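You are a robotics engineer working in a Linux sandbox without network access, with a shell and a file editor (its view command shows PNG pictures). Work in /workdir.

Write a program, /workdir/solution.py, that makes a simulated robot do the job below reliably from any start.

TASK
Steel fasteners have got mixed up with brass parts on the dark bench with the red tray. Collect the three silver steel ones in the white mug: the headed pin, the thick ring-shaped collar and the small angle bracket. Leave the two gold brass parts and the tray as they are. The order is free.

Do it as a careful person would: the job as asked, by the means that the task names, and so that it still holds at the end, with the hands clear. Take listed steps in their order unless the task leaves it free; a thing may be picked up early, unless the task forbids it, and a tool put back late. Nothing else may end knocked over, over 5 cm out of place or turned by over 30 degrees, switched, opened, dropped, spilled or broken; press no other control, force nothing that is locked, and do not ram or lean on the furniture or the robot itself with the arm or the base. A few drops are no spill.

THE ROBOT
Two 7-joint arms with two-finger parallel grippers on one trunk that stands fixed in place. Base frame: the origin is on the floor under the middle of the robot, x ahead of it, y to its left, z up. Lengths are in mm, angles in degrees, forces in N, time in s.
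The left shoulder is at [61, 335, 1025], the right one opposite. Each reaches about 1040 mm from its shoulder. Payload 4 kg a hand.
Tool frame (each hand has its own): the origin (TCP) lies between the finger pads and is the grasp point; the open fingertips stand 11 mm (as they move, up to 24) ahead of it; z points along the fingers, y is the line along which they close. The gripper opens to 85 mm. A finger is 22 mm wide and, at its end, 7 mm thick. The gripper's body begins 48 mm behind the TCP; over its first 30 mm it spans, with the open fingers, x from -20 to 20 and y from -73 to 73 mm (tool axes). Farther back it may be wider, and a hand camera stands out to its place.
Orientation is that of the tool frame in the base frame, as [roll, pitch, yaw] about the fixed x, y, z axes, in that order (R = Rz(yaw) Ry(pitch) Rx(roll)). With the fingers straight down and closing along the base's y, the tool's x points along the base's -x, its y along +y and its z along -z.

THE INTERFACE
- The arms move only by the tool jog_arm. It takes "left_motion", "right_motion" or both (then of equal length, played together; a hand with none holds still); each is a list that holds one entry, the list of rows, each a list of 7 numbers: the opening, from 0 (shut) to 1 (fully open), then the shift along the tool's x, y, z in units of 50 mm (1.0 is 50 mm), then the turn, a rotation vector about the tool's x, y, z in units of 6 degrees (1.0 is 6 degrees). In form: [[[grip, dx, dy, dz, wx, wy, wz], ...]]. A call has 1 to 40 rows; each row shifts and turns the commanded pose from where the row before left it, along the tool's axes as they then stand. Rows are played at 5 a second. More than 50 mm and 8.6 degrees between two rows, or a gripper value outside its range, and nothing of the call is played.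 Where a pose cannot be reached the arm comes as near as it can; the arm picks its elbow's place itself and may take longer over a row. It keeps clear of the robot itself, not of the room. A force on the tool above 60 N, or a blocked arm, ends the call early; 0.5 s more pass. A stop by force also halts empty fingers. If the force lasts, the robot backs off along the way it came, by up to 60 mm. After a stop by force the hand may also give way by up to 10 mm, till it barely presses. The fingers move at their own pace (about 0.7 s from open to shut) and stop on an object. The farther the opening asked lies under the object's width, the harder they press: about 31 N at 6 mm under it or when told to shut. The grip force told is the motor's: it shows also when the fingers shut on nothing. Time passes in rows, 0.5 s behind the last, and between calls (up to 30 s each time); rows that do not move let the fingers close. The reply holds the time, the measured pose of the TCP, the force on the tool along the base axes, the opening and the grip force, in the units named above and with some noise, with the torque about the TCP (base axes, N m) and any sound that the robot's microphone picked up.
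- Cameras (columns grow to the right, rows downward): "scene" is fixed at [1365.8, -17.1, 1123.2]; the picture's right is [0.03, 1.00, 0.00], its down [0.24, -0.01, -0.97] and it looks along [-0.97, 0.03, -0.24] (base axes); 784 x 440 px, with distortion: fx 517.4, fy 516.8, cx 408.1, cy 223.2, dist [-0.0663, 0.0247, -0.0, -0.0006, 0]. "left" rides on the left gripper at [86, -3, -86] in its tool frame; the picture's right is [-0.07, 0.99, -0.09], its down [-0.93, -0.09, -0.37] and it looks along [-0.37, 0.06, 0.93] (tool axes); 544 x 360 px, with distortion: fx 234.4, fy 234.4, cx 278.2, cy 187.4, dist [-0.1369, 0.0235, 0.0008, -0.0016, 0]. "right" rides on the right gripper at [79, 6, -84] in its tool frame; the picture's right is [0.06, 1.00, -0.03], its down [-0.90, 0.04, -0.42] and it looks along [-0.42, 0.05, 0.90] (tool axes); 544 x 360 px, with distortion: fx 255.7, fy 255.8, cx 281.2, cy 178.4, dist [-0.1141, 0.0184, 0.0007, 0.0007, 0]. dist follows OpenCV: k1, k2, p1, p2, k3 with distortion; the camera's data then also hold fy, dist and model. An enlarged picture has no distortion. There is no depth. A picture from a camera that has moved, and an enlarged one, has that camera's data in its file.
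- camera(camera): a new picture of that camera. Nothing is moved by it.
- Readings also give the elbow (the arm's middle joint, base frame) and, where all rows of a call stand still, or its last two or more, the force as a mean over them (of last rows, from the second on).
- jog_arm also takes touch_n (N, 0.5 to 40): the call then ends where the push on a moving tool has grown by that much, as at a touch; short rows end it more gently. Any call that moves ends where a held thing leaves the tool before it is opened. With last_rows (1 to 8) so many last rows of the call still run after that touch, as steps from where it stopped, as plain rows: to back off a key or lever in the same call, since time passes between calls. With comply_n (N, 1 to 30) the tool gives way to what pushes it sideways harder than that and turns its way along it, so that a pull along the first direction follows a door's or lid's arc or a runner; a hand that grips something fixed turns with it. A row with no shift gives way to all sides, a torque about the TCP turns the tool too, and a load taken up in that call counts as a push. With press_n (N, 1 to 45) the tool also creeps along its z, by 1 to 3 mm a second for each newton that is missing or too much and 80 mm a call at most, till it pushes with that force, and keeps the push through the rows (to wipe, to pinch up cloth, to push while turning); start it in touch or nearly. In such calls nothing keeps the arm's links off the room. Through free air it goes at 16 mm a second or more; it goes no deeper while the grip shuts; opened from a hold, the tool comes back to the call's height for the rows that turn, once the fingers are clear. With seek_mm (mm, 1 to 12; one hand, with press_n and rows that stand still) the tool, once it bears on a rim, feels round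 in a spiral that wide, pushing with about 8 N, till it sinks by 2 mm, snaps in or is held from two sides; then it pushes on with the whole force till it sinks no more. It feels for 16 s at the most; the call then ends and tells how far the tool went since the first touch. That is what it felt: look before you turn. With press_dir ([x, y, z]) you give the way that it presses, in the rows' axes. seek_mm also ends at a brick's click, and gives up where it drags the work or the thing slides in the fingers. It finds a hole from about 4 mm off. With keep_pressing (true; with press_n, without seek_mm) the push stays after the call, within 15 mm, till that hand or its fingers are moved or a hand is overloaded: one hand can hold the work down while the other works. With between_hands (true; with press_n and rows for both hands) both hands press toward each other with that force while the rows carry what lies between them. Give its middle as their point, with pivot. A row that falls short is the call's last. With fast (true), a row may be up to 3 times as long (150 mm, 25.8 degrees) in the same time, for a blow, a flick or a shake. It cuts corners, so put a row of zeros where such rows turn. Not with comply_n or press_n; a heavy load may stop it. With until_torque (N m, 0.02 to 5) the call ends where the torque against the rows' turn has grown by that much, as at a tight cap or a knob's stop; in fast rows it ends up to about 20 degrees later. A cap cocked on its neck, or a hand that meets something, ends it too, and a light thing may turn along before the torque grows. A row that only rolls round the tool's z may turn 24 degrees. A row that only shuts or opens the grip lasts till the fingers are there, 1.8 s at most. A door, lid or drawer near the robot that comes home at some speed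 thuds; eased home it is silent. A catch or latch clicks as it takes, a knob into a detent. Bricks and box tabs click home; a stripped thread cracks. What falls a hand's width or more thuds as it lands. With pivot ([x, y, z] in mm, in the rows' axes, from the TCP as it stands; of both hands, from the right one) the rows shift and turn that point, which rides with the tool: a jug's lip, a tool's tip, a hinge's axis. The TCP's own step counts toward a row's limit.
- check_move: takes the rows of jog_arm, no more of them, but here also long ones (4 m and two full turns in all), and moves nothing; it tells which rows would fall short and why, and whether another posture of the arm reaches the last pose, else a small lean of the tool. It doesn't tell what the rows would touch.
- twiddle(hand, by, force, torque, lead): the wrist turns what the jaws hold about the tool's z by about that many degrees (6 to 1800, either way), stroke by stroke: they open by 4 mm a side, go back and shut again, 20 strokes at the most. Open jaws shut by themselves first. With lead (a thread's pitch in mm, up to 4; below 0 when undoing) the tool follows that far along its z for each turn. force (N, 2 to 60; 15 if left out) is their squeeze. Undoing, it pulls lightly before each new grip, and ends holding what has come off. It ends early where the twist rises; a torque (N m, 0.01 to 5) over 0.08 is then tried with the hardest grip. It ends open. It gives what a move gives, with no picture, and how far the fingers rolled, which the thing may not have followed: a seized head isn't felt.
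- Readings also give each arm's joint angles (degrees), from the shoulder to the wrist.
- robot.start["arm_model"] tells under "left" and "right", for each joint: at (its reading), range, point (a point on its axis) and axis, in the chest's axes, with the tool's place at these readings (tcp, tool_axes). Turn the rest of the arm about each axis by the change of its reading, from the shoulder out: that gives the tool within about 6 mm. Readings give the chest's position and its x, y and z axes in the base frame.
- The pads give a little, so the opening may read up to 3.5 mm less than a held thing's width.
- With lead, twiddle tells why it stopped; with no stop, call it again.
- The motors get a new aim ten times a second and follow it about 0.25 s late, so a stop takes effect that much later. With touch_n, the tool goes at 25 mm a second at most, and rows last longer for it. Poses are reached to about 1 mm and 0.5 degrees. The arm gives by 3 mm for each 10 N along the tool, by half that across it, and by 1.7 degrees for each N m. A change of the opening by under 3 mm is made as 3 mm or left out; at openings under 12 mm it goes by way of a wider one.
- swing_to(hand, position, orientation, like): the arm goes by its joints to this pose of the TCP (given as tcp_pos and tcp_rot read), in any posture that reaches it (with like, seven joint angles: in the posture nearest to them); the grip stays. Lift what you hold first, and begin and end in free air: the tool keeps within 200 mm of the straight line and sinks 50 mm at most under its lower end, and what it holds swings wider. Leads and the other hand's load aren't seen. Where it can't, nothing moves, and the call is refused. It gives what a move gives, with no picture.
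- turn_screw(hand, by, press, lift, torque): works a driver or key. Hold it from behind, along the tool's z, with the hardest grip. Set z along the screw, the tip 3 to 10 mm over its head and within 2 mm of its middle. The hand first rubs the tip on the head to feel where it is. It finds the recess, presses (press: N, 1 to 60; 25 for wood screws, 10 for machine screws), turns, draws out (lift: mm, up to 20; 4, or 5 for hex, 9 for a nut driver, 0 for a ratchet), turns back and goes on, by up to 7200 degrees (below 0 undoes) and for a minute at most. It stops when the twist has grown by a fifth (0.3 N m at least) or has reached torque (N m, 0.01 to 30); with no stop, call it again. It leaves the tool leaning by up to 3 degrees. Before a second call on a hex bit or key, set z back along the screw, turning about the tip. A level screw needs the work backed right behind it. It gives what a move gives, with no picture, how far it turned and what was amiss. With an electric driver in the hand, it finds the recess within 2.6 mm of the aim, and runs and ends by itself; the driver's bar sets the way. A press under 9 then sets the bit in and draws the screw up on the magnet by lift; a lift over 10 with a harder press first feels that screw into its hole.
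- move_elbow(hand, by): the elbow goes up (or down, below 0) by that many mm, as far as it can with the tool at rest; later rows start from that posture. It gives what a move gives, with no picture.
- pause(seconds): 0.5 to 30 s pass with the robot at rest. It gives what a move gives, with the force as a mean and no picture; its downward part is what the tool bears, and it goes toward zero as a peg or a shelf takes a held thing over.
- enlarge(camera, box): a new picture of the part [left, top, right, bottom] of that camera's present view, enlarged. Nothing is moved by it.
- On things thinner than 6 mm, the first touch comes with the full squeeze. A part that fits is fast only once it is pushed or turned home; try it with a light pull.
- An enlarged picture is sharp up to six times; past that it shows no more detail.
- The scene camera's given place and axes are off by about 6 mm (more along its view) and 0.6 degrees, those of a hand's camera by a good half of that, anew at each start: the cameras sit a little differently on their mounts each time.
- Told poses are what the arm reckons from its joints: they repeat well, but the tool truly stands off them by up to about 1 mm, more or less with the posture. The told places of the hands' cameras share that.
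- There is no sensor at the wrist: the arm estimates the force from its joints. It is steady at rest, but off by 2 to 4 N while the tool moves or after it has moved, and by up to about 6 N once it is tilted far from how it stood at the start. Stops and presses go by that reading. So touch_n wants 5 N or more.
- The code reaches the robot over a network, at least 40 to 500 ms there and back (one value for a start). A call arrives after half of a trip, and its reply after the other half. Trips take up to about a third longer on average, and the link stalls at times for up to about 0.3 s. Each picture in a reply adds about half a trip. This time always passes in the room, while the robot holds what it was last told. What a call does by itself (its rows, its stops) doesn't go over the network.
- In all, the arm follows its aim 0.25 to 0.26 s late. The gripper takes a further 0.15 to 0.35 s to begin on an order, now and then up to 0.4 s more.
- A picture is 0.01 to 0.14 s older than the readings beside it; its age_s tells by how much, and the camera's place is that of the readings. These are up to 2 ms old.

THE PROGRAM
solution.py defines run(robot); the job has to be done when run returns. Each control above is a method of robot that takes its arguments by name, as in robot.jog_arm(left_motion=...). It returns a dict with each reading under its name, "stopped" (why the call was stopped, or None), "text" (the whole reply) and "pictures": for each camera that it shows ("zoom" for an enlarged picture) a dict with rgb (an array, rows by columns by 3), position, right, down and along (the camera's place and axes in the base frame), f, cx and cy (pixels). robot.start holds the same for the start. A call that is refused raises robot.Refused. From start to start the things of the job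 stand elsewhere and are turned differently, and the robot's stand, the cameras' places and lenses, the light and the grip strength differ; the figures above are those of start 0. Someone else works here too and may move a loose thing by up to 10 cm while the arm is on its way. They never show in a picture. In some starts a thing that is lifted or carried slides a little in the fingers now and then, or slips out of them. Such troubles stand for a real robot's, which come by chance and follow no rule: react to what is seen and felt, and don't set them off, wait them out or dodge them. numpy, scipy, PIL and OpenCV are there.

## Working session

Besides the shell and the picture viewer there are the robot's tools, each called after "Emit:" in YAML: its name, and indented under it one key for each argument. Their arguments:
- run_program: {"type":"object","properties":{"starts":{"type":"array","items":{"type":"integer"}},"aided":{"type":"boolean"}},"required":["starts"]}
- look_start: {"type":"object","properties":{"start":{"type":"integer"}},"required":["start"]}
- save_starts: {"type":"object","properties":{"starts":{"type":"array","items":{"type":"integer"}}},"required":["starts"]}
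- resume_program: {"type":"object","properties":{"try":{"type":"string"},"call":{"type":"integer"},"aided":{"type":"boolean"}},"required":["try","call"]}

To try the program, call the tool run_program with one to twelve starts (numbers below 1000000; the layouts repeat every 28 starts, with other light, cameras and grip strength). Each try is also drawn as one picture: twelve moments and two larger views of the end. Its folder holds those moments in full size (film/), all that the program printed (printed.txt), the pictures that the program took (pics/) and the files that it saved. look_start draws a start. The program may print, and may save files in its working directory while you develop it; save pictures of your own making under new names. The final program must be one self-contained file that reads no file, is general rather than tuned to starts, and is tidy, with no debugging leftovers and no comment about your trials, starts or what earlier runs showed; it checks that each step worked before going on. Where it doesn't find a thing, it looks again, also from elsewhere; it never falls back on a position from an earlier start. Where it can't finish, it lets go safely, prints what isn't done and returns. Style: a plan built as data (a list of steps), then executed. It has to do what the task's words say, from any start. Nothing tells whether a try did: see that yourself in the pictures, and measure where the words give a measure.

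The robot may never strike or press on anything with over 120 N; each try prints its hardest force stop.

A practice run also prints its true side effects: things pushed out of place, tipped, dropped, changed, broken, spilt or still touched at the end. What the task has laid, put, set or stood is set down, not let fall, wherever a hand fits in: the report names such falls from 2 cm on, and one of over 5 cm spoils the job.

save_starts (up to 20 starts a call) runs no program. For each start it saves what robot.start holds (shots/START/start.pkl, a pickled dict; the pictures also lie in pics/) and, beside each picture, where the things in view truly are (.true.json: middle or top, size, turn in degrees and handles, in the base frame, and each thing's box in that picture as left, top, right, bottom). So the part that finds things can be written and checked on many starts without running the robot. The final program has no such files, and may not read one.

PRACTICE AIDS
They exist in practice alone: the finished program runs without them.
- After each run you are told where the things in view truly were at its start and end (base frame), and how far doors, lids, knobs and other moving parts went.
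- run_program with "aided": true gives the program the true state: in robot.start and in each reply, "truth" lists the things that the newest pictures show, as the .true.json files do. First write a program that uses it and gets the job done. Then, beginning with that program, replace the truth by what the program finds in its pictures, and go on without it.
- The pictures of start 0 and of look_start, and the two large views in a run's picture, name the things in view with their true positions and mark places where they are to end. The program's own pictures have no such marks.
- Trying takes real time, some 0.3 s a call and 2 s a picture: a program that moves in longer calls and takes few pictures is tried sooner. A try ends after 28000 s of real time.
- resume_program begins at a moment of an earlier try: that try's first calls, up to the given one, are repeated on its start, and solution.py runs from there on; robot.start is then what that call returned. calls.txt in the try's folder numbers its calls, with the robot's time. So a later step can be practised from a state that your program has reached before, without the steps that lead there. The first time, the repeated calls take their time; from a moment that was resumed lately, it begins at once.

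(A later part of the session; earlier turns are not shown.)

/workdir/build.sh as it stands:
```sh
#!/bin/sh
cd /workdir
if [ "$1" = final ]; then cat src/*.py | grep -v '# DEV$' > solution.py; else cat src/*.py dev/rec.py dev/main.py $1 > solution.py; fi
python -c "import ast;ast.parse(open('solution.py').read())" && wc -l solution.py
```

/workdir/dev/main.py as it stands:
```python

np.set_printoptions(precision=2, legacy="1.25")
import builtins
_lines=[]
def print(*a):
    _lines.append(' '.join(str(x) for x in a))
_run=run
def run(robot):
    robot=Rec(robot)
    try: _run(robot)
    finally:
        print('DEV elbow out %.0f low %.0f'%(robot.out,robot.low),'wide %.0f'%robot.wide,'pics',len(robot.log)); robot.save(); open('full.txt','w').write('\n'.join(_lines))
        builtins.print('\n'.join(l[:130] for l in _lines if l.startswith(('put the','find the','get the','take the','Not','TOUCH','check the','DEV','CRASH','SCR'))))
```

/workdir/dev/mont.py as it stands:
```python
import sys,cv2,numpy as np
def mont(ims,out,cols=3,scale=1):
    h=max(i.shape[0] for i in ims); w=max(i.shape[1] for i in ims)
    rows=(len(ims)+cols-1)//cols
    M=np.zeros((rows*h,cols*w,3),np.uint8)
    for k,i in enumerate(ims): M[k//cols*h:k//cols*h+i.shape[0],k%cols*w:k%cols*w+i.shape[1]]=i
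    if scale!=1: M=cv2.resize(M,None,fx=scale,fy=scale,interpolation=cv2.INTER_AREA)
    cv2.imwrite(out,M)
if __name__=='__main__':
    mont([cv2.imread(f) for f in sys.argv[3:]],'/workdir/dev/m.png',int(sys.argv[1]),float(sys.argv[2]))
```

View /workdir/dev/m.png

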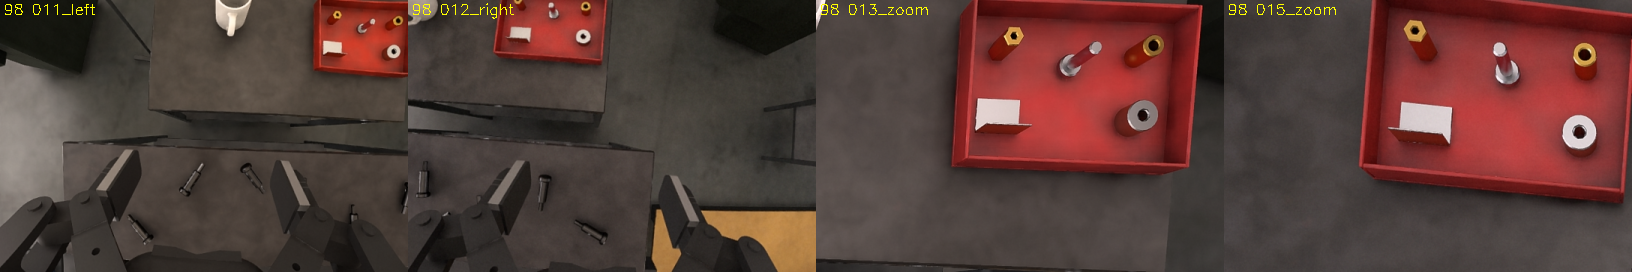

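```bash
cd /workdir && ./build.sh final; awk 'length>120{print FNR": "$0}' solution.py; grep -n "DEV\|truth\|open(\|pickle\|SCR" solution.py; md5sum solution.py; cp solution.py dev/final_v3.py
```

```text
1564 solution.py
7799abbee67679684d2a3ac05a6a4fac  solution.py
```

Emit:
run_program:
  starts: [20,21,22,23]
  aided: false

```text
start 20: the program ran to its end; ended at 306 s after 179 calls; force stops 0; side effects: none; picture: runs/031_start20/film.png
truly, at the start (base frame, mm): steel collar middle [573.0, 189.0, 771.0], turned -89.0 degrees; lathe mug top [492.0, -243.0, 765.0], turned 17.0 degrees; headed pin middle [515.0, 108.0, 782.0], turned -89.0 degrees; angle bracket middle [576.0, 29.0, 774.0], turned -89.0 degrees; brass bush middle [498.0, 188.0, 774.0], turned -89.0 degrees; red press tray middle [545.0, 108.0, 773.0], turned -89.0 degrees; hexagon spacer middle [501.0, 23.0, 777.0], turned -89.0 degrees; piercing punch middle [753.0, 165.0, 877.0], turned -33.0 degrees; mug middle [510.0, -237.0, 805.0], turned 17.0 degrees; piercing punch middle [757.0, 24.0, 877.0], turned -116.0 degrees
truly, at the end (base frame, mm): steel collar middle [505.0, -236.0, 785.0], turned -143.0 degrees; lathe mug top [493.0, -243.0, 765.0], turned 17.0 degrees; headed pin middle [487.0, -254.0, 806.0], turned -121.0 degrees; angle bracket middle [493.0, -242.0, 793.0], turned -154.0 degrees; mug middle [510.0, -237.0, 805.0], turned 17.0 degrees; brass bush middle [498.0, 188.0, 774.0], turned -89.0 degrees; piercing punch middle [753.0, 165.0, 877.0], turned -33.0 degrees; red press tray middle [545.0, 108.0, 773.0], turned -89.0 degrees; piercing punch middle [779.0, -328.0, 877.0], turned -110.0 degrees; hexagon spacer middle [501.0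, 23.0, 777.0], turned -89.0 degrees
put the bracket in the mug: the bracket is no longer where it was
The pin, the collar and the bracket are in the mug.

start 21: the program ran to its end; ended at 342 s after 181 calls; force stops 0; side effects: none; picture: runs/031_start21/film.png
truly, at the start (base frame, mm): steel collar middle [759.0, -164.0, 754.0], turned 85.0 degrees; lathe mug top [829.0, 139.0, 748.0], turned 30.0 degrees; headed pin middle [826.0, -90.0, 765.0], turned 85.0 degrees; angle bracket middle [774.0, -5.0, 757.0], turned 85.0 degrees; piercing punch middle [408.0, -171.0, 860.0], turned 133.0 degrees; piercing punch middle [455.0, 175.0, 860.0], turned 95.0 degrees; piercing punch middle [404.0, -73.0, 860.0], turned -142.0 degrees; piercing punch middle [355.0, 131.0, 860.0], turned 28.0 degrees; piercing punch middle [466.0, 295.0, 860.0], turned -80.0 degrees; piercing punch middle [429.0, 333.0, 860.0], turned 115.0 degrees; piercing punch middle [457.0, -1.0, 860.0], turned 74.0 degrees; piercing punch middle [412.0, 412.0, 860.0], turned 52.0 degrees; piercing punch middle [451.0, 499.0, 860.0], turned 57.0 degrees
truly, at the end (base frame, mm): steel collar middle [807.0, 134.0, 765.0], turned 98.0 degrees; lathe mug top [827.0, 136.0, 748.0], turned 31.0 degrees; headed pin middle [840.0, 131.0, 784.0], turned 91.0 degrees; angle bracket middle [829.0, 136.0, 774.0], turned -164.0 degrees; piercing punch middle [466.0, 295.0, 860.0], turned -80.0 degrees; piercing punch middle [429.0, 333.0, 860.0], turned 115.0 degrees; piercing punch middle [455.0, 175.0, 860.0], turned 95.0 degrees; piercing punch middle [408.0, -171.0, 860.0], turned 133.0 degrees; piercing punch middle [412.0, 412.0, 860.0], turned 52.0 degrees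; piercing punch middle [355.0, 131.0, 860.0], turned 28.0 degrees; piercing punch middle [404.0, -73.0, 860.0], turned -142.0 degrees; piercing punch middle [451.0, 499.0, 860.0], turned 57.0 degrees; piercing punch middle [457.0, -1.0, 860.0], turned 74.0 degrees
put the pin in the mug: the pin is no longer where it was
The pin, the collar and the bracket are in the mug.

start 22: the program ran to its end; ended at 338 s after 208 calls; force stops 0; side effects: none; picture: runs/031_start22/film.png
truly, at the start (base frame, mm): steel collar middle [436.0, 136.0, 755.0], turned -92.0 degrees; lathe mug top [413.0, -147.0, 749.0], turned -12.0 degrees; headed pin middle [372.0, 58.0, 766.0], turned -92.0 degrees; angle bracket middle [429.0, -24.0, 758.0], turned -92.0 degrees; mug middle [430.0, -150.0, 789.0], turned -12.0 degrees; hexagon spacer middle [354.0, -26.0, 761.0], turned -92.0 degrees; brass bush middle [361.0, 139.0, 758.0], turned -92.0 degrees; red press tray middle [402.0, 57.0, 757.0], turned -92.0 degrees; piercing punch middle [827.0, 265.0, 861.0], turned -89.0 degrees; piercing punch middle [845.0, 165.0, 861.0], turned -133.0 degrees; piercing punch middle [830.0, 67.0, 861.0], turned -133.0 degrees; piercing punch middle [836.0, -82.0, 861.0], turned 64.0 degrees
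truly, at the end (base frame, mm): steel collar middle [399.0, -139.0, 768.0], turned -133.0 degrees; lathe mug top [412.0, -147.0, 749.0], turned -11.0 degrees; headed pin middle [395.0, -159.0, 802.0], turned -115.0 degrees; angle bracket middle [412.0, -147.0, 761.0], turned -142.0 degrees; mug middle [430.0, -150.0, 789.0], turned -11.0 degrees; brass bush middle [361.0, 139.0, 758.0], turned -92.0 degrees; red press tray middle [402.0, 57.0, 757.0], turned -92.0 degrees
put the bracket in the mug: the bracket is no longer where it was
put the bracket in the mug: the bracket was set down to be taken anew
The pin, the collar and the bracket are in the mug.

start 23: the program ran to its end; ended at 452 s after 222 calls; force stops 0; side effects: none; picture: runs/031_start23/film.png
truly, at the start (base frame, mm): steel collar middle [706.0, -206.0, 765.0], turned 86.0 degrees; lathe mug top [706.0, 180.0, 759.0], turned 153.0 degrees; headed pin middle [771.0, -130.0, 776.0], turned 86.0 degrees; angle bracket middle [716.0, -46.0, 768.0], turned 86.0 degrees; piercing punch middle [348.0, -169.0, 871.0], turned 91.0 degrees; piercing punch middle [306.0, 116.0, 871.0], turned -104.0 degrees; piercing punch middle [365.0, 58.0, 871.0], turned 53.0 degrees; piercing punch middle [314.0, 208.0, 871.0], turned 42.0 degrees; piercing punch middle [273.0, -262.0, 871.0], turned -122.0 degrees; piercing punch middle [317.0, 279.0, 871.0], turned 34.0 degrees; piercing punch middle [370.0, 338.0, 871.0], turned 3.0 degrees; piercing punch middle [266.0, -334.0, 871.0], turned 92.0 degrees; piercing punch middle [281.0, -60.0, 871.0], turned 85.0 degrees; mug middle [690.0, 188.0, 799.0], turned 153.0 degrees
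truly, at the end (base frame, mm): steel collar middle [701.0, 193.0, 776.0], turned 150.0 degrees; lathe mug top [706.0, 180.0, 759.0], turned 153.0 degrees; headed pin middle [712.0, 166.0, 802.0], turned 108.0 degrees; angle bracket middle [706.0, 180.0, 784.0], turned -95.0 degrees; piercing punch middle [370.0, 338.0, 871.0], turned 3.0 degrees; piercing punch middle [348.0, -169.0, 871.0], turned 91.0 degrees; piercing punch middle [317.0, 279.0, 871.0], turned 34.0 degrees; piercing punch middle [314.0, 208.0, 871.0], turned 42.0 degrees; piercing punch middle [273.0, -262.0, 871.0], turned -122.0 degrees; piercing punch middle [306.0, 116.0, 871.0], turned -104.0 degrees; piercing punch middle [266.0, -334.0, 871.0], turned 92.0 degrees; piercing punch middle [365.0, 58.0, 871.0], turned 53.0 degrees; piercing punch middle [281.0, -60.0, 871.0], turned 85.0 degrees; mug middle [690.0, 188.0, 799.0], turned 153.0 degrees
put the bracket in the mug: it slipped out of the fingers
put the bracket in the mug: it slipped out of the fingers
The pin, the collar and the bracket are in the mug.
```

```bash
cd /workdir && md5sum solution.py && wc -l solution.py && ls runs | tail -8
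```

```text
7799abbee67679684d2a3ac05a6a4fac  solution.py
1564 solution.py
030_start45
030_start47
030_start62
030_start98
031_start20
031_start21
031_start22
031_start23
```

Emit:
run_program:
  starts: [24,25,26,27]

```text
start 24: the program ran to its end; ended at 346 s after 159 calls; force stops 0; side effects: none; picture: runs/032_start24/film.png
truly, at the start (base frame, mm): steel collar middle [346.0, 149.0, 758.0], turned -86.0 degrees; lathe mug top [383.0, -193.0, 752.0], turned 176.0 degrees; headed pin middle [292.0, 65.0, 769.0], turned -86.0 degrees; angle bracket middle [357.0, -11.0, 761.0], turned -86.0 degrees; mug middle [365.0, -191.0, 792.0], turned 176.0 degrees; brass bush middle [272.0, 144.0, 761.0], turned -86.0 degrees; red press tray middle [322.0, 67.0, 760.0], turned -86.0 degrees; hexagon spacer middle [283.0, -21.0, 764.0], turned -86.0 degrees; piercing punch middle [804.0, 166.0, 864.0], turned -39.0 degrees
truly, at the end (base frame, mm): steel collar middle [385.0, -192.0, 763.0], turned -124.0 degrees; lathe mug top [383.0, -193.0, 752.0], turned 175.0 degrees; headed pin middle [361.0, -202.0, 790.0], turned -120.0 degrees; angle bracket middle [383.0, -192.0, 764.0], turned -167.0 degrees; mug middle [365.0, -191.0, 792.0], turned 175.0 degrees; brass bush middle [272.0, 144.0, 761.0], turned -86.0 degrees; piercing punch middle [804.0, 166.0, 864.0], turned -39.0 degrees; red press tray middle [322.0, 67.0, 760.0], turned -86.0 degrees; piercing punch middle [842.0, 247.0, 864.0], turned 50.0 degrees
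The pin, the collar and the bracket are in the mug.

start 25: the program ran to its end; ended at 254 s after 161 calls; force stops 0; side effects: none; picture: runs/032_start25/film.png
truly, at the start (base frame, mm): steel collar middle [474.0, 240.0, 771.0], turned -89.0 degrees; lathe mug top [429.0, -56.0, 765.0], turned -58.0 degrees; headed pin middle [415.0, 159.0, 782.0], turned -89.0 degrees; angle bracket middle [476.0, 80.0, 774.0], turned -89.0 degrees; brass bush middle [399.0, 239.0, 774.0], turned -89.0 degrees; mug middle [439.0, -72.0, 806.0], turned -58.0 degrees; red press tray middle [445.0, 160.0, 773.0], turned -89.0 degrees; hexagon spacer middle [401.0, 74.0, 777.0], turned -89.0 degrees; piercing punch middle [799.0, 302.0, 877.0], turned -54.0 degrees
truly, at the end (base frame, mm): steel collar middle [426.0, -59.0, 776.0], turned -110.0 degrees; lathe mug top [429.0, -56.0, 765.0], turned -59.0 degrees; headed pin middle [418.0, -64.0, 805.0], turned -110.0 degrees; angle bracket middle [430.0, -56.0, 777.0], turned -125.0 degrees; brass bush middle [399.0, 239.0, 774.0], turned -89.0 degrees; red press tray middle [445.0, 160.0, 773.0], turned -89.0 degrees; mug middle [439.0, -72.0, 806.0], turned -59.0 degrees; hexagon spacer middle [401.0, 74.0, 777.0], turned -89.0 degrees; piercing punch middle [799.0, 302.0, 877.0], turned -54.0 degrees; piercing punch middle [814.0, -266.0, 877.0], turned -157.0 degrees
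The pin, the collar and the bracket are in the mug.

start 26: the program ran to its end; ended at 246 s after 152 calls; force stops 0; side effects: none; picture: runs/032_start26/film.png
truly, at the start (base frame, mm): steel collar middle [379.0, 201.0, 760.0], turned -92.0 degrees; lathe mug top [408.0, -145.0, 754.0], turned 21.0 degrees; headed pin middle [316.0, 123.0, 771.0], turned -92.0 degrees; angle bracket middle [373.0, 41.0, 763.0], turned -92.0 degrees; mug middle [424.0, -138.0, 795.0], turned 21.0 degrees; brass bush middle [305.0, 204.0, 763.0], turned -92.0 degrees; red press tray middle [346.0, 122.0, 762.0], turned -92.0 degrees; hexagon spacer middle [298.0, 39.0, 766.0], turned -92.0 degrees
truly, at the end (base frame, mm): steel collar middle [405.0, -145.0, 765.0], turned -137.0 degrees; lathe mug top [407.0, -145.0, 754.0], turned 21.0 degrees; headed pin middle [397.0, -149.0, 794.0], turned -142.0 degrees; angle bracket middle [408.0, -145.0, 766.0], turned -150.0 degrees; mug middle [424.0, -138.0, 795.0], turned 21.0 degrees; brass bush middle [305.0, 204.0, 763.0], turned -92.0 degrees; red press tray middle [346.0, 122.0, 762.0], turned -92.0 degrees
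The pin, the collar and the bracket are in the mug.

start 27: the program ran to its end; ended at 356 s after 208 calls; force stops 0; side effects: none; picture: runs/032_start27/film.png
truly, at the start (base frame, mm): steel collar middle [511.0, 207.0, 759.0], turned -96.0 degrees; lathe mug top [525.0, -106.0, 753.0], turned -1.0 degrees; headed pin middle [443.0, 133.0, 770.0], turned -96.0 degrees; angle bracket middle [495.0, 47.0, 762.0], turned -96.0 degrees; brass bush middle [437.0, 214.0, 762.0], turned -96.0 degrees; red press tray middle [473.0, 130.0, 761.0], turned -96.0 degrees; hexagon spacer middle [420.0, 50.0, 765.0], turned -96.0 degrees; mug middle [543.0, -106.0, 793.0], turned -1.0 degrees; piercing punch middle [854.0, 136.0, 865.0], turned 41.0 degrees
truly, at the end (base frame, mm): steel collar middle [522.0, -106.0, 764.0], turned -116.0 degrees; lathe mug top [525.0, -106.0, 753.0], turned -1.0 degrees; headed pin middle [506.0, -111.0, 793.0], turned -113.0 degrees; angle bracket middle [524.0, -105.0, 765.0], turned -91.0 degrees; brass bush middle [437.0, 214.0, 762.0], turned -96.0 degrees; mug middle [543.0, -106.0, 793.0], turned -1.0 degrees; red press tray middle [473.0, 130.0, 761.0], turned -96.0 degrees; hexagon spacer middle [420.0, 50.0, 765.0], turned -96.0 degrees; piercing punch middle [792.0, -291.0, 865.0], turned -127.0 degrees; piercing punch middle [809.0, -202.0, 865.0], turned 38.0 degrees
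put the bracket in the mug: the bracket is no longer where it was
put the bracket in the mug: the bracket was set down to be taken anew
The pin, the collar and the bracket are in the mug.
```

```bash
cd /workdir && md5sum solution.py && ls runs | tail -9 && ls runs/032_start24 runs/032_start24/film && cat runs/032_start2*/printed.txt
```

```text
7799abbee67679684d2a3ac05a6a4fac  solution.py
030_start98
031_start20
031_start21
031_start22
031_start23
032_start24
032_start25
032_start26
032_start27
runs/032_start24:
calls.txt
film
film.png
pics
printed.txt
solution.py

runs/032_start24/film:
00_0s.png
01_28s.png
02_55s.png
03_72s.png
04_95s.png
05_113s.png
06_141s.png
07_171s.png
08_205s.png
09_245s.png
10_303s.png
11_346s.png
The pin, the collar and the bracket are in the mug.
The pin, the collar and the bracket are in the mug.
The pin, the collar and the bracket are in the mug.
put the bracket in the mug: the bracket is no longer where it was
put the bracket in the mug: the bracket was set down to be taken anew
The pin, the collar and the bracket are in the mug.
```

View /workdir/runs/032_start24/film.png

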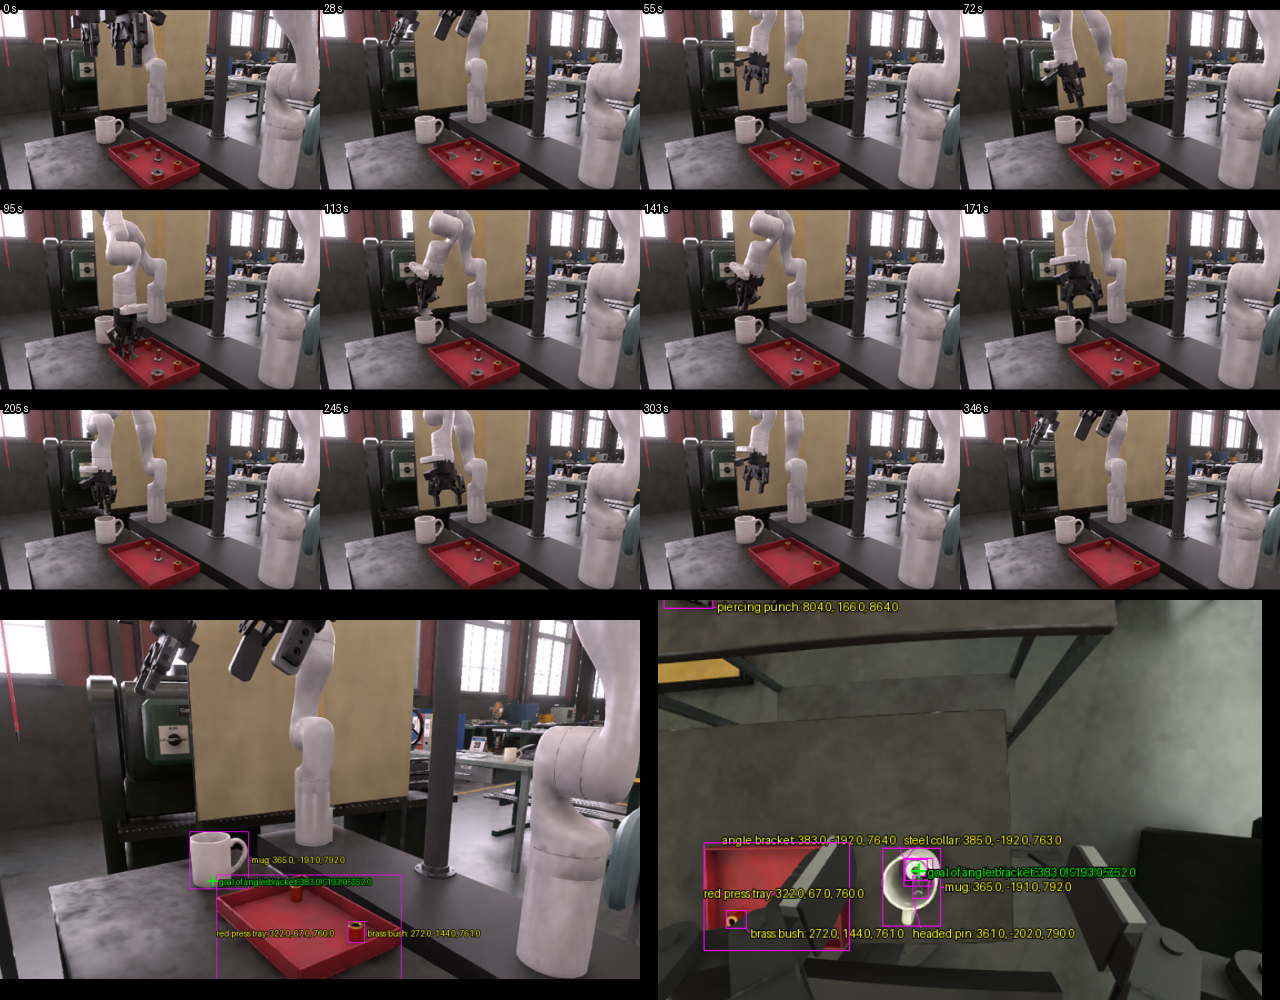

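Emit:
run_program:
  starts: [187,179,189,200]

```text
start 187: the program ran to its end; ended at 292 s after 162 calls; force stops 0; side effects: none; picture: runs/033_start187/film.png
truly, at the start (base frame, mm): steel collar middle [373.0, 223.0, 764.0], turned -86.0 degrees; lathe mug top [455.0, -115.0, 758.0], turned 160.0 degrees; headed pin middle [320.0, 138.0, 775.0], turned -86.0 degrees; angle bracket middle [385.0, 63.0, 767.0], turned -86.0 degrees; mug middle [438.0, -109.0, 799.0], turned 160.0 degrees; brass bush middle [299.0, 217.0, 767.0], turned -86.0 degrees; hexagon spacer middle [311.0, 53.0, 770.0], turned -86.0 degrees; red press tray middle [349.0, 141.0, 766.0], turned -86.0 degrees
truly, at the end (base frame, mm): steel collar middle [451.0, -115.0, 769.0], turned -110.0 degrees; lathe mug top [455.0, -115.0, 758.0], turned 160.0 degrees; headed pin middle [444.0, -119.0, 798.0], turned -120.0 degrees; angle bracket middle [456.0, -114.0, 770.0], turned -134.0 degrees; mug middle [438.0, -109.0, 799.0], turned 160.0 degrees; brass bush middle [299.0, 217.0, 767.0], turned -86.0 degrees; red press tray middle [349.0, 141.0, 766.0], turned -86.0 degrees; hexagon spacer middle [311.0, 53.0, 770.0], turned -86.0 degrees
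find the tray and the mug: the red tray is not in sight
The pin, the collar and the bracket are in the mug.

start 179: the program ran to its end; ended at 326 s after 185 calls; force stops 0; side effects: none; picture: runs/033_start179/film.png
truly, at the start (base frame, mm): steel collar middle [303.0, 213.0, 758.0], turned -88.0 degrees; lathe mug top [260.0, -142.0, 752.0], turned -51.0 degrees; headed pin middle [246.0, 132.0, 769.0], turned -88.0 degrees; angle bracket middle [308.0, 53.0, 761.0], turned -88.0 degrees; mug middle [271.0, -156.0, 793.0], turned -51.0 degrees; hexagon spacer middle [233.0, 46.0, 764.0], turned -88.0 degrees; brass bush middle [228.0, 211.0, 761.0], turned -88.0 degrees; red press tray middle [276.0, 133.0, 760.0], turned -88.0 degrees
truly, at the end (base frame, mm): steel collar middle [259.0, -138.0, 763.0], turned -107.0 degrees; lathe mug top [259.0, -142.0, 752.0], turned -50.0 degrees; headed pin middle [249.0, -148.0, 794.0], turned -127.0 degrees; angle bracket middle [260.0, -142.0, 764.0], turned -166.0 degrees; piercing punch middle [778.0, 307.0, 865.0], turned 36.0 degrees; piercing punch middle [770.0, -266.0, 865.0], turned -136.0 degrees; piercing punch middle [777.0, -205.0, 865.0], turned -143.0 degrees; mug middle [271.0, -156.0, 793.0], turned -50.0 degrees; piercing punch middle [766.0, 148.0, 865.0], turned -177.0 degrees; piercing punch middle [767.0, 391.0, 865.0], turned -76.0 degrees; piercing punch middle [801.0, -156.0, 865.0], turned -133.0 degrees; brass bush middle [228.0, 211.0, 761.0], turned -88.0 degrees; red press tray middle [276.0, 133.0, 760.0], turned -88.0 degrees
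find the tray and the mug: the red tray is not in sight
The pin, the collar and the bracket are in the mug.

start 189: the program ran to its end; ended at 380 s after 212 calls; force stops 0; side effects: none; picture: runs/033_start189/film.png
truly, at the start (base frame, mm): steel collar middle [760.0, -164.0, 754.0], turned 85.0 degrees; lathe mug top [829.0, 139.0, 748.0], turned 30.0 degrees; headed pin middle [826.0, -90.0, 765.0], turned 85.0 degrees; angle bracket middle [774.0, -5.0, 757.0], turned 85.0 degrees; piercing punch middle [455.0, 175.0, 860.0], turned 95.0 degrees; piercing punch middle [355.0, 131.0, 860.0], turned 28.0 degrees; piercing punch middle [457.0, -1.0, 860.0], turned 74.0 degrees; piercing punch middle [466.0, 295.0, 860.0], turned -80.0 degrees; piercing punch middle [429.0, 334.0, 860.0], turned 115.0 degrees; piercing punch middle [404.0, -72.0, 860.0], turned -142.0 degrees; piercing punch middle [412.0, 413.0, 860.0], turned 52.0 degrees; piercing punch middle [408.0, -171.0, 860.0], turned 133.0 degrees; piercing punch middle [451.0, 499.0, 860.0], turned 57.0 degrees
truly, at the end (base frame, mm): steel collar middle [824.0, 121.0, 774.0], turned 58.0 degrees; lathe mug top [827.0, 136.0, 748.0], turned 34.0 degrees; headed pin middle [847.0, 135.0, 802.0], turned 73.0 degrees; angle bracket middle [827.0, 136.0, 773.0], turned -137.0 degrees; piercing punch middle [466.0, 295.0, 860.0], turned -80.0 degrees; piercing punch middle [429.0, 334.0, 860.0], turned 115.0 degrees; piercing punch middle [455.0, 175.0, 860.0], turned 95.0 degrees; piercing punch middle [408.0, -171.0, 860.0], turned 133.0 degrees; piercing punch middle [412.0, 413.0, 860.0], turned 52.0 degrees; piercing punch middle [355.0, 131.0, 860.0],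 turned 28.0 degrees; piercing punch middle [404.0, -72.0, 860.0], turned -142.0 degrees; piercing punch middle [451.0, 499.0, 860.0], turned 57.0 degrees; piercing punch middle [457.0, -1.0, 860.0], turned 74.0 degrees
put the pin in the mug: it slipped out of the fingers
The pin, the collar and the bracket are in the mug.

start 200: the program ran to its end; ended at 301 s after 163 calls; force stops 0; side effects: none; picture: runs/033_start200/film.png
truly, at the start (base frame, mm): steel collar middle [439.0, 230.0, 761.0], turned -89.0 degrees; lathe mug top [517.0, -96.0, 755.0], turned 103.0 degrees; headed pin middle [380.0, 149.0, 772.0], turned -89.0 degrees; angle bracket middle [441.0, 71.0, 764.0], turned -89.0 degrees; brass bush middle [364.0, 229.0, 764.0], turned -89.0 degrees; red press tray middle [410.0, 150.0, 763.0], turned -89.0 degrees; mug middle [513.0, -78.0, 796.0], turned 103.0 degrees; hexagon spacer middle [366.0, 64.0, 767.0], turned -89.0 degrees
truly, at the end (base frame, mm): steel collar middle [516.0, -96.0, 766.0], turned -134.0 degrees; lathe mug top [517.0, -96.0, 755.0], turned 103.0 degrees; headed pin middle [504.0, -100.0, 795.0], turned -131.0 degrees; angle bracket middle [517.0, -96.0, 767.0], turned -91.0 degrees; brass bush middle [364.0, 229.0, 764.0], turned -89.0 degrees; mug middle [513.0, -78.0, 796.0], turned 103.0 degrees; red press tray middle [410.0, 150.0, 763.0], turned -89.0 degrees; piercing punch middle [753.0, 403.0, 868.0], turned -142.0 degrees; hexagon spacer middle [366.0, 64.0, 767.0], turned -89.0 degrees; piercing punch middle [807.0, 176.0, 868.0], turned -39.0 degrees
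The pin, the collar and the bracket are in the mug.
```

View /workdir/runs/033_start189/film.png

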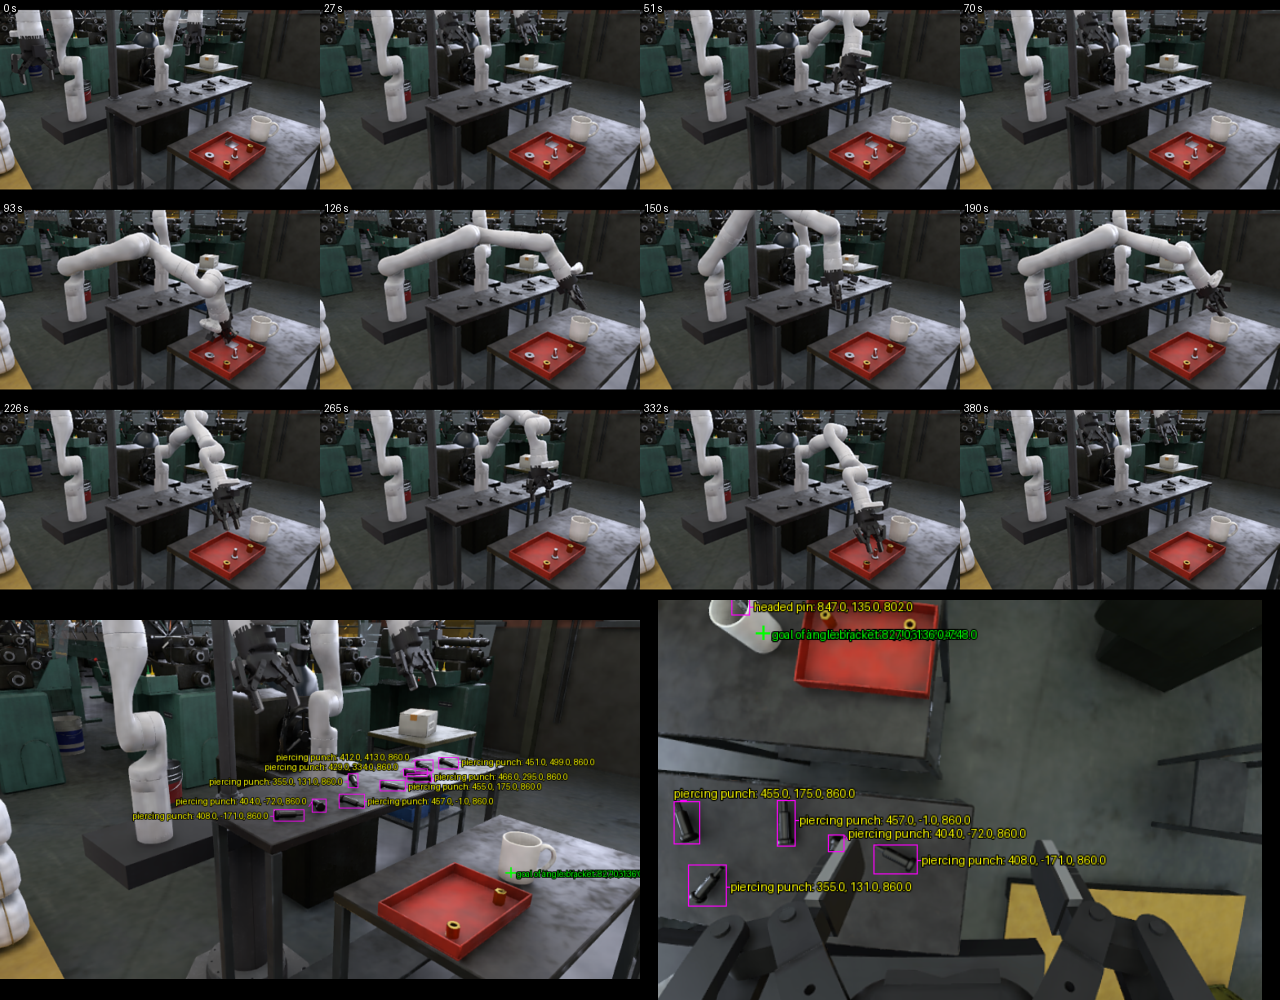

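```bash
cd /workdir && for r in runs/031_* runs/032_* runs/033_*; do echo "== $r  $(md5sum < $r/solution.py)"; cat $r/printed.txt; ls $r/pics | grep png | tail -8 | tr '\n' ' '; echo; done; cat dev/sheet.py; tail -75 runs/033_start189/calls.txt | cut -c1-200
```

```text
== runs/031_start20  7799abbee67679684d2a3ac05a6a4fac  -
put the bracket in the mug: the bracket is no longer where it was
The pin, the collar and the bracket are in the mug.
175_zoom.png 187_zoom.png 191_zoom.png 194_zoom.png 197_zoom.png 200_zoom.png 204_zoom.png 207_zoom.png 
== runs/031_start21  7799abbee67679684d2a3ac05a6a4fac  -
put the pin in the mug: the pin is no longer where it was
The pin, the collar and the bracket are in the mug.
175_zoom.png 185_zoom.png 195_zoom.png 198_zoom.png 202_zoom.png 205_zoom.png 208_zoom.png 211_zoom.png 
== runs/031_start22  7799abbee67679684d2a3ac05a6a4fac  -
put the bracket in the mug: the bracket is no longer where it was
put the bracket in the mug: the bracket was set down to be taken anew
The pin, the collar and the bracket are in the mug.
208_zoom.png 219_zoom.png 222_zoom.png 225_zoom.png 228_zoom.png 232_zoom.png 235_zoom.png 238_zoom.png 
== runs/031_start23  7799abbee67679684d2a3ac05a6a4fac  -
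put the bracket in the mug: it slipped out of the fingers
put the bracket in the mug: it slipped out of the fingers
The pin, the collar and the bracket are in the mug.
235_zoom.png 239_zoom.png 242_zoom.png 245_zoom.png 248_zoom.png 252_zoom.png 255_zoom.png 258_zoom.png 
== runs/032_start24  7799abbee67679684d2a3ac05a6a4fac  -
The pin, the collar and the bracket are in the mug.
148_zoom.png 159_zoom.png 172_zoom.png 176_zoom.png 179_zoom.png 184_zoom.png 187_zoom.png 190_zoom.png 
== runs/032_start25  7799abbee67679684d2a3ac05a6a4fac  -
The pin, the collar and the bracket are in the mug.
154_zoom.png 168_zoom.png 171_zoom.png 174_zoom.png 177_zoom.png 181_zoom.png 184_zoom.png 187_zoom.png 
== runs/032_start26  7799abbee67679684d2a3ac05a6a4fac  -
The pin, the collar and the bracket are in the mug.
153_zoom.png 156_zoom.png 160_zoom.png 163_zoom.png 166_zoom.png 169_zoom.png 173_zoom.png 176_zoom.png 
== runs/032_start27  7799abbee67679684d2a3ac05a6a4fac  -
put the bracket in the mug: the bracket is no longer where it was
put the bracket in the mug: the bracket was set down to be taken anew
The pin, the collar and the bracket are in the mug.
201_zoom.png 211_zoom.png 223_zoom.png 226_zoom.png 229_zoom.png 233_zoom.png 236_zoom.png 239_zoom.png 
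== runs/033_start179  7799abbee67679684d2a3ac05a6a4fac  -
find the tray and the mug: the red tray is not in sight
The pin, the collar and the bracket are in the mug.
190_zoom.png 194_zoom.png 197_zoom.png 201_zoom.png 204_zoom.png 207_zoom.png 210_zoom.png 214_zoom.png 
== runs/033_start187  7799abbee67679684d2a3ac05a6a4fac  -
find the tray and the mug: the red tray is not in sight
The pin, the collar and the bracket are in the mug.
155_zoom.png 168_zoom.png 171_zoom.png 175_zoom.png 179_zoom.png 182_zoom.png 186_zoom.png 189_zoom.png 
== runs/033_start189  7799abbee67679684d2a3ac05a6a4fac  -
put the pin in the mug: it slipped out of the fingers
The pin, the collar and the bracket are in the mug.
203_zoom.png 206_zoom.png 209_zoom.png 213_zoom.png 216_zoom.png 221_zoom.png 231_zoom.png 245_zoom.png 
== runs/033_start200  7799abbee67679684d2a3ac05a6a4fac  -
The pin, the collar and the bracket are in the mug.
170_zoom.png 173_zoom.png 176_zoom.png 180_zoom.png 183_zoom.png 186_zoom.png 190_zoom.png 193_zoom.png 
import sys,glob,cv2
sys.path.insert(0,'/workdir/dev')
from mont import mont
ims=[]
for a in sys.argv[2:]:
    r,lo,hi=a.split(':')
    for f in sorted(glob.glob(f'/workdir/runs/{r}/pics/*.png'))[int(lo):int(hi) if hi else None]:
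        w=1632//int(sys.argv[1]); im=cv2.resize(cv2.imread(f),(w,w*2//3),interpolation=cv2.INTER_AREA); cv2.putText(im,r.split('start')[1]+' '+f.split('/')[-1][:-4],(3,14),0,.5,(0,255,255),1); ims.append(im)
mont(ims,'/workdir/dev/m.png',int(sys.argv[1]),1)
138 256.2 s enlarge
139 256.7 s check_move
140 260.0 s jog_arm
141 260.2 s enlarge
142 262.1 s check_move
143 264.8 s jog_arm
144 265.0 s enlarge
145 266.0 s check_move
146 269.6 s jog_arm
147 269.8 s enlarge
148 271.2 s check_move
149 273.5 s jog_arm
150 273.7 s enlarge
151 274.7 s check_move
152 277.1 s jog_arm
153 277.3 s enlarge
154 278.5 s check_move
155 282.4 s jog_arm
156 282.7 s enlarge
157 284.5 s check_move
158 287.2 s jog_arm
159 287.4 s enlarge
160 288.3 s check_move
161 290.7 s jog_arm
162 290.9 s enlarge
163 291.9 s check_move
164 295.8 s jog_arm
165 296.1 s enlarge
166 297.5 s check_move
167 300.3 s jog_arm
168 300.5 s enlarge
169 301.4 s check_move
170 303.5 s jog_arm
171 303.9 s enlarge
172 305.2 s check_move
173 308.0 s jog_arm
174 308.2 s enlarge
175 308.7 s check_move
176 312.2 s jog_arm
177 312.4 s enlarge
178 313.2 s check_move
179 315.6 s jog_arm
180 315.8 s enlarge
181 316.3 s check_move
182 318.6 s jog_arm
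183 318.9 s enlarge
184 320.2 s check_move
185 320.5 s check_move
186 324.1 s jog_arm
187 326.9 s jog_arm
188 327.2 s enlarge
189 331.6 s jog_arm
190 333.1 s jog_arm
191 334.6 s jog_arm
192 336.4 s jog_arm
193 337.6 s pause
194 340.8 s jog_arm
195 341.1 s check_move
196 345.8 s jog_arm
197 346.1 s enlarge
198 346.6 s check_move
199 348.5 s jog_arm
200 350.0 s jog_arm
201 351.6 s jog_arm
202 358.3 s jog_arm
203 360.1 s jog_arm
204 361.6 s jog_arm
205 366.4 s jog_arm
206 368.1 s jog_arm
207 368.4 s check_move
208 370.6 s jog_arm
209 370.8 s enlarge
210 372.5 s jog_arm
211 376.9 s swing_to
212 379.6 s swing_to
```

```bash
cd /workdir && python - <<'E'
import glob,cv2,numpy as np
runs=sorted(glob.glob('runs/031_*'))+sorted(glob.glob('runs/032_*'))+['runs/033_start%d'%n for n in (187,179,189,200)]
ims=[]
for r in runs:
    im=cv2.resize(cv2.imread(sorted(glob.glob(r+'/film/*.png'))[-1]),(600,338),interpolation=cv2.INTER_AREA)
    cv2.putText(im,r.split('start')[1],(5,22),0,.8,(0,255,255),2); ims.append(im)
cv2.imwrite('dev/ends.png',np.vstack([np.hstack(ims[i:i+3]) for i in range(0,12,3)]))
E
python dev/sheet.py 4 033_start189:-24: ; awk '$1>=112 && $1<=138' runs/033_start189/calls.txt
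```

```text
112 201.0 s check_move
113 203.2 s jog_arm
114 203.4 s enlarge
115 204.1 s check_move
116 206.8 s jog_arm
117 207.1 s enlarge
118 212.7 s jog_arm
119 216.4 s swing_to
120 219.1 s swing_to
121 219.3 s check_move
122 219.6 s check_move
123 225.6 s jog_arm
124 228.4 s jog_arm
125 228.6 s enlarge
126 232.8 s jog_arm
127 234.3 s jog_arm
128 235.9 s jog_arm
129 237.7 s jog_arm
130 238.9 s pause
131 240.8 s jog_arm
132 242.5 s pause
133 245.5 s jog_arm
134 249.5 s swing_to
135 251.4 s jog_arm
136 251.7 s check_move
137 256.0 s jog_arm
138 256.2 s enlarge
```

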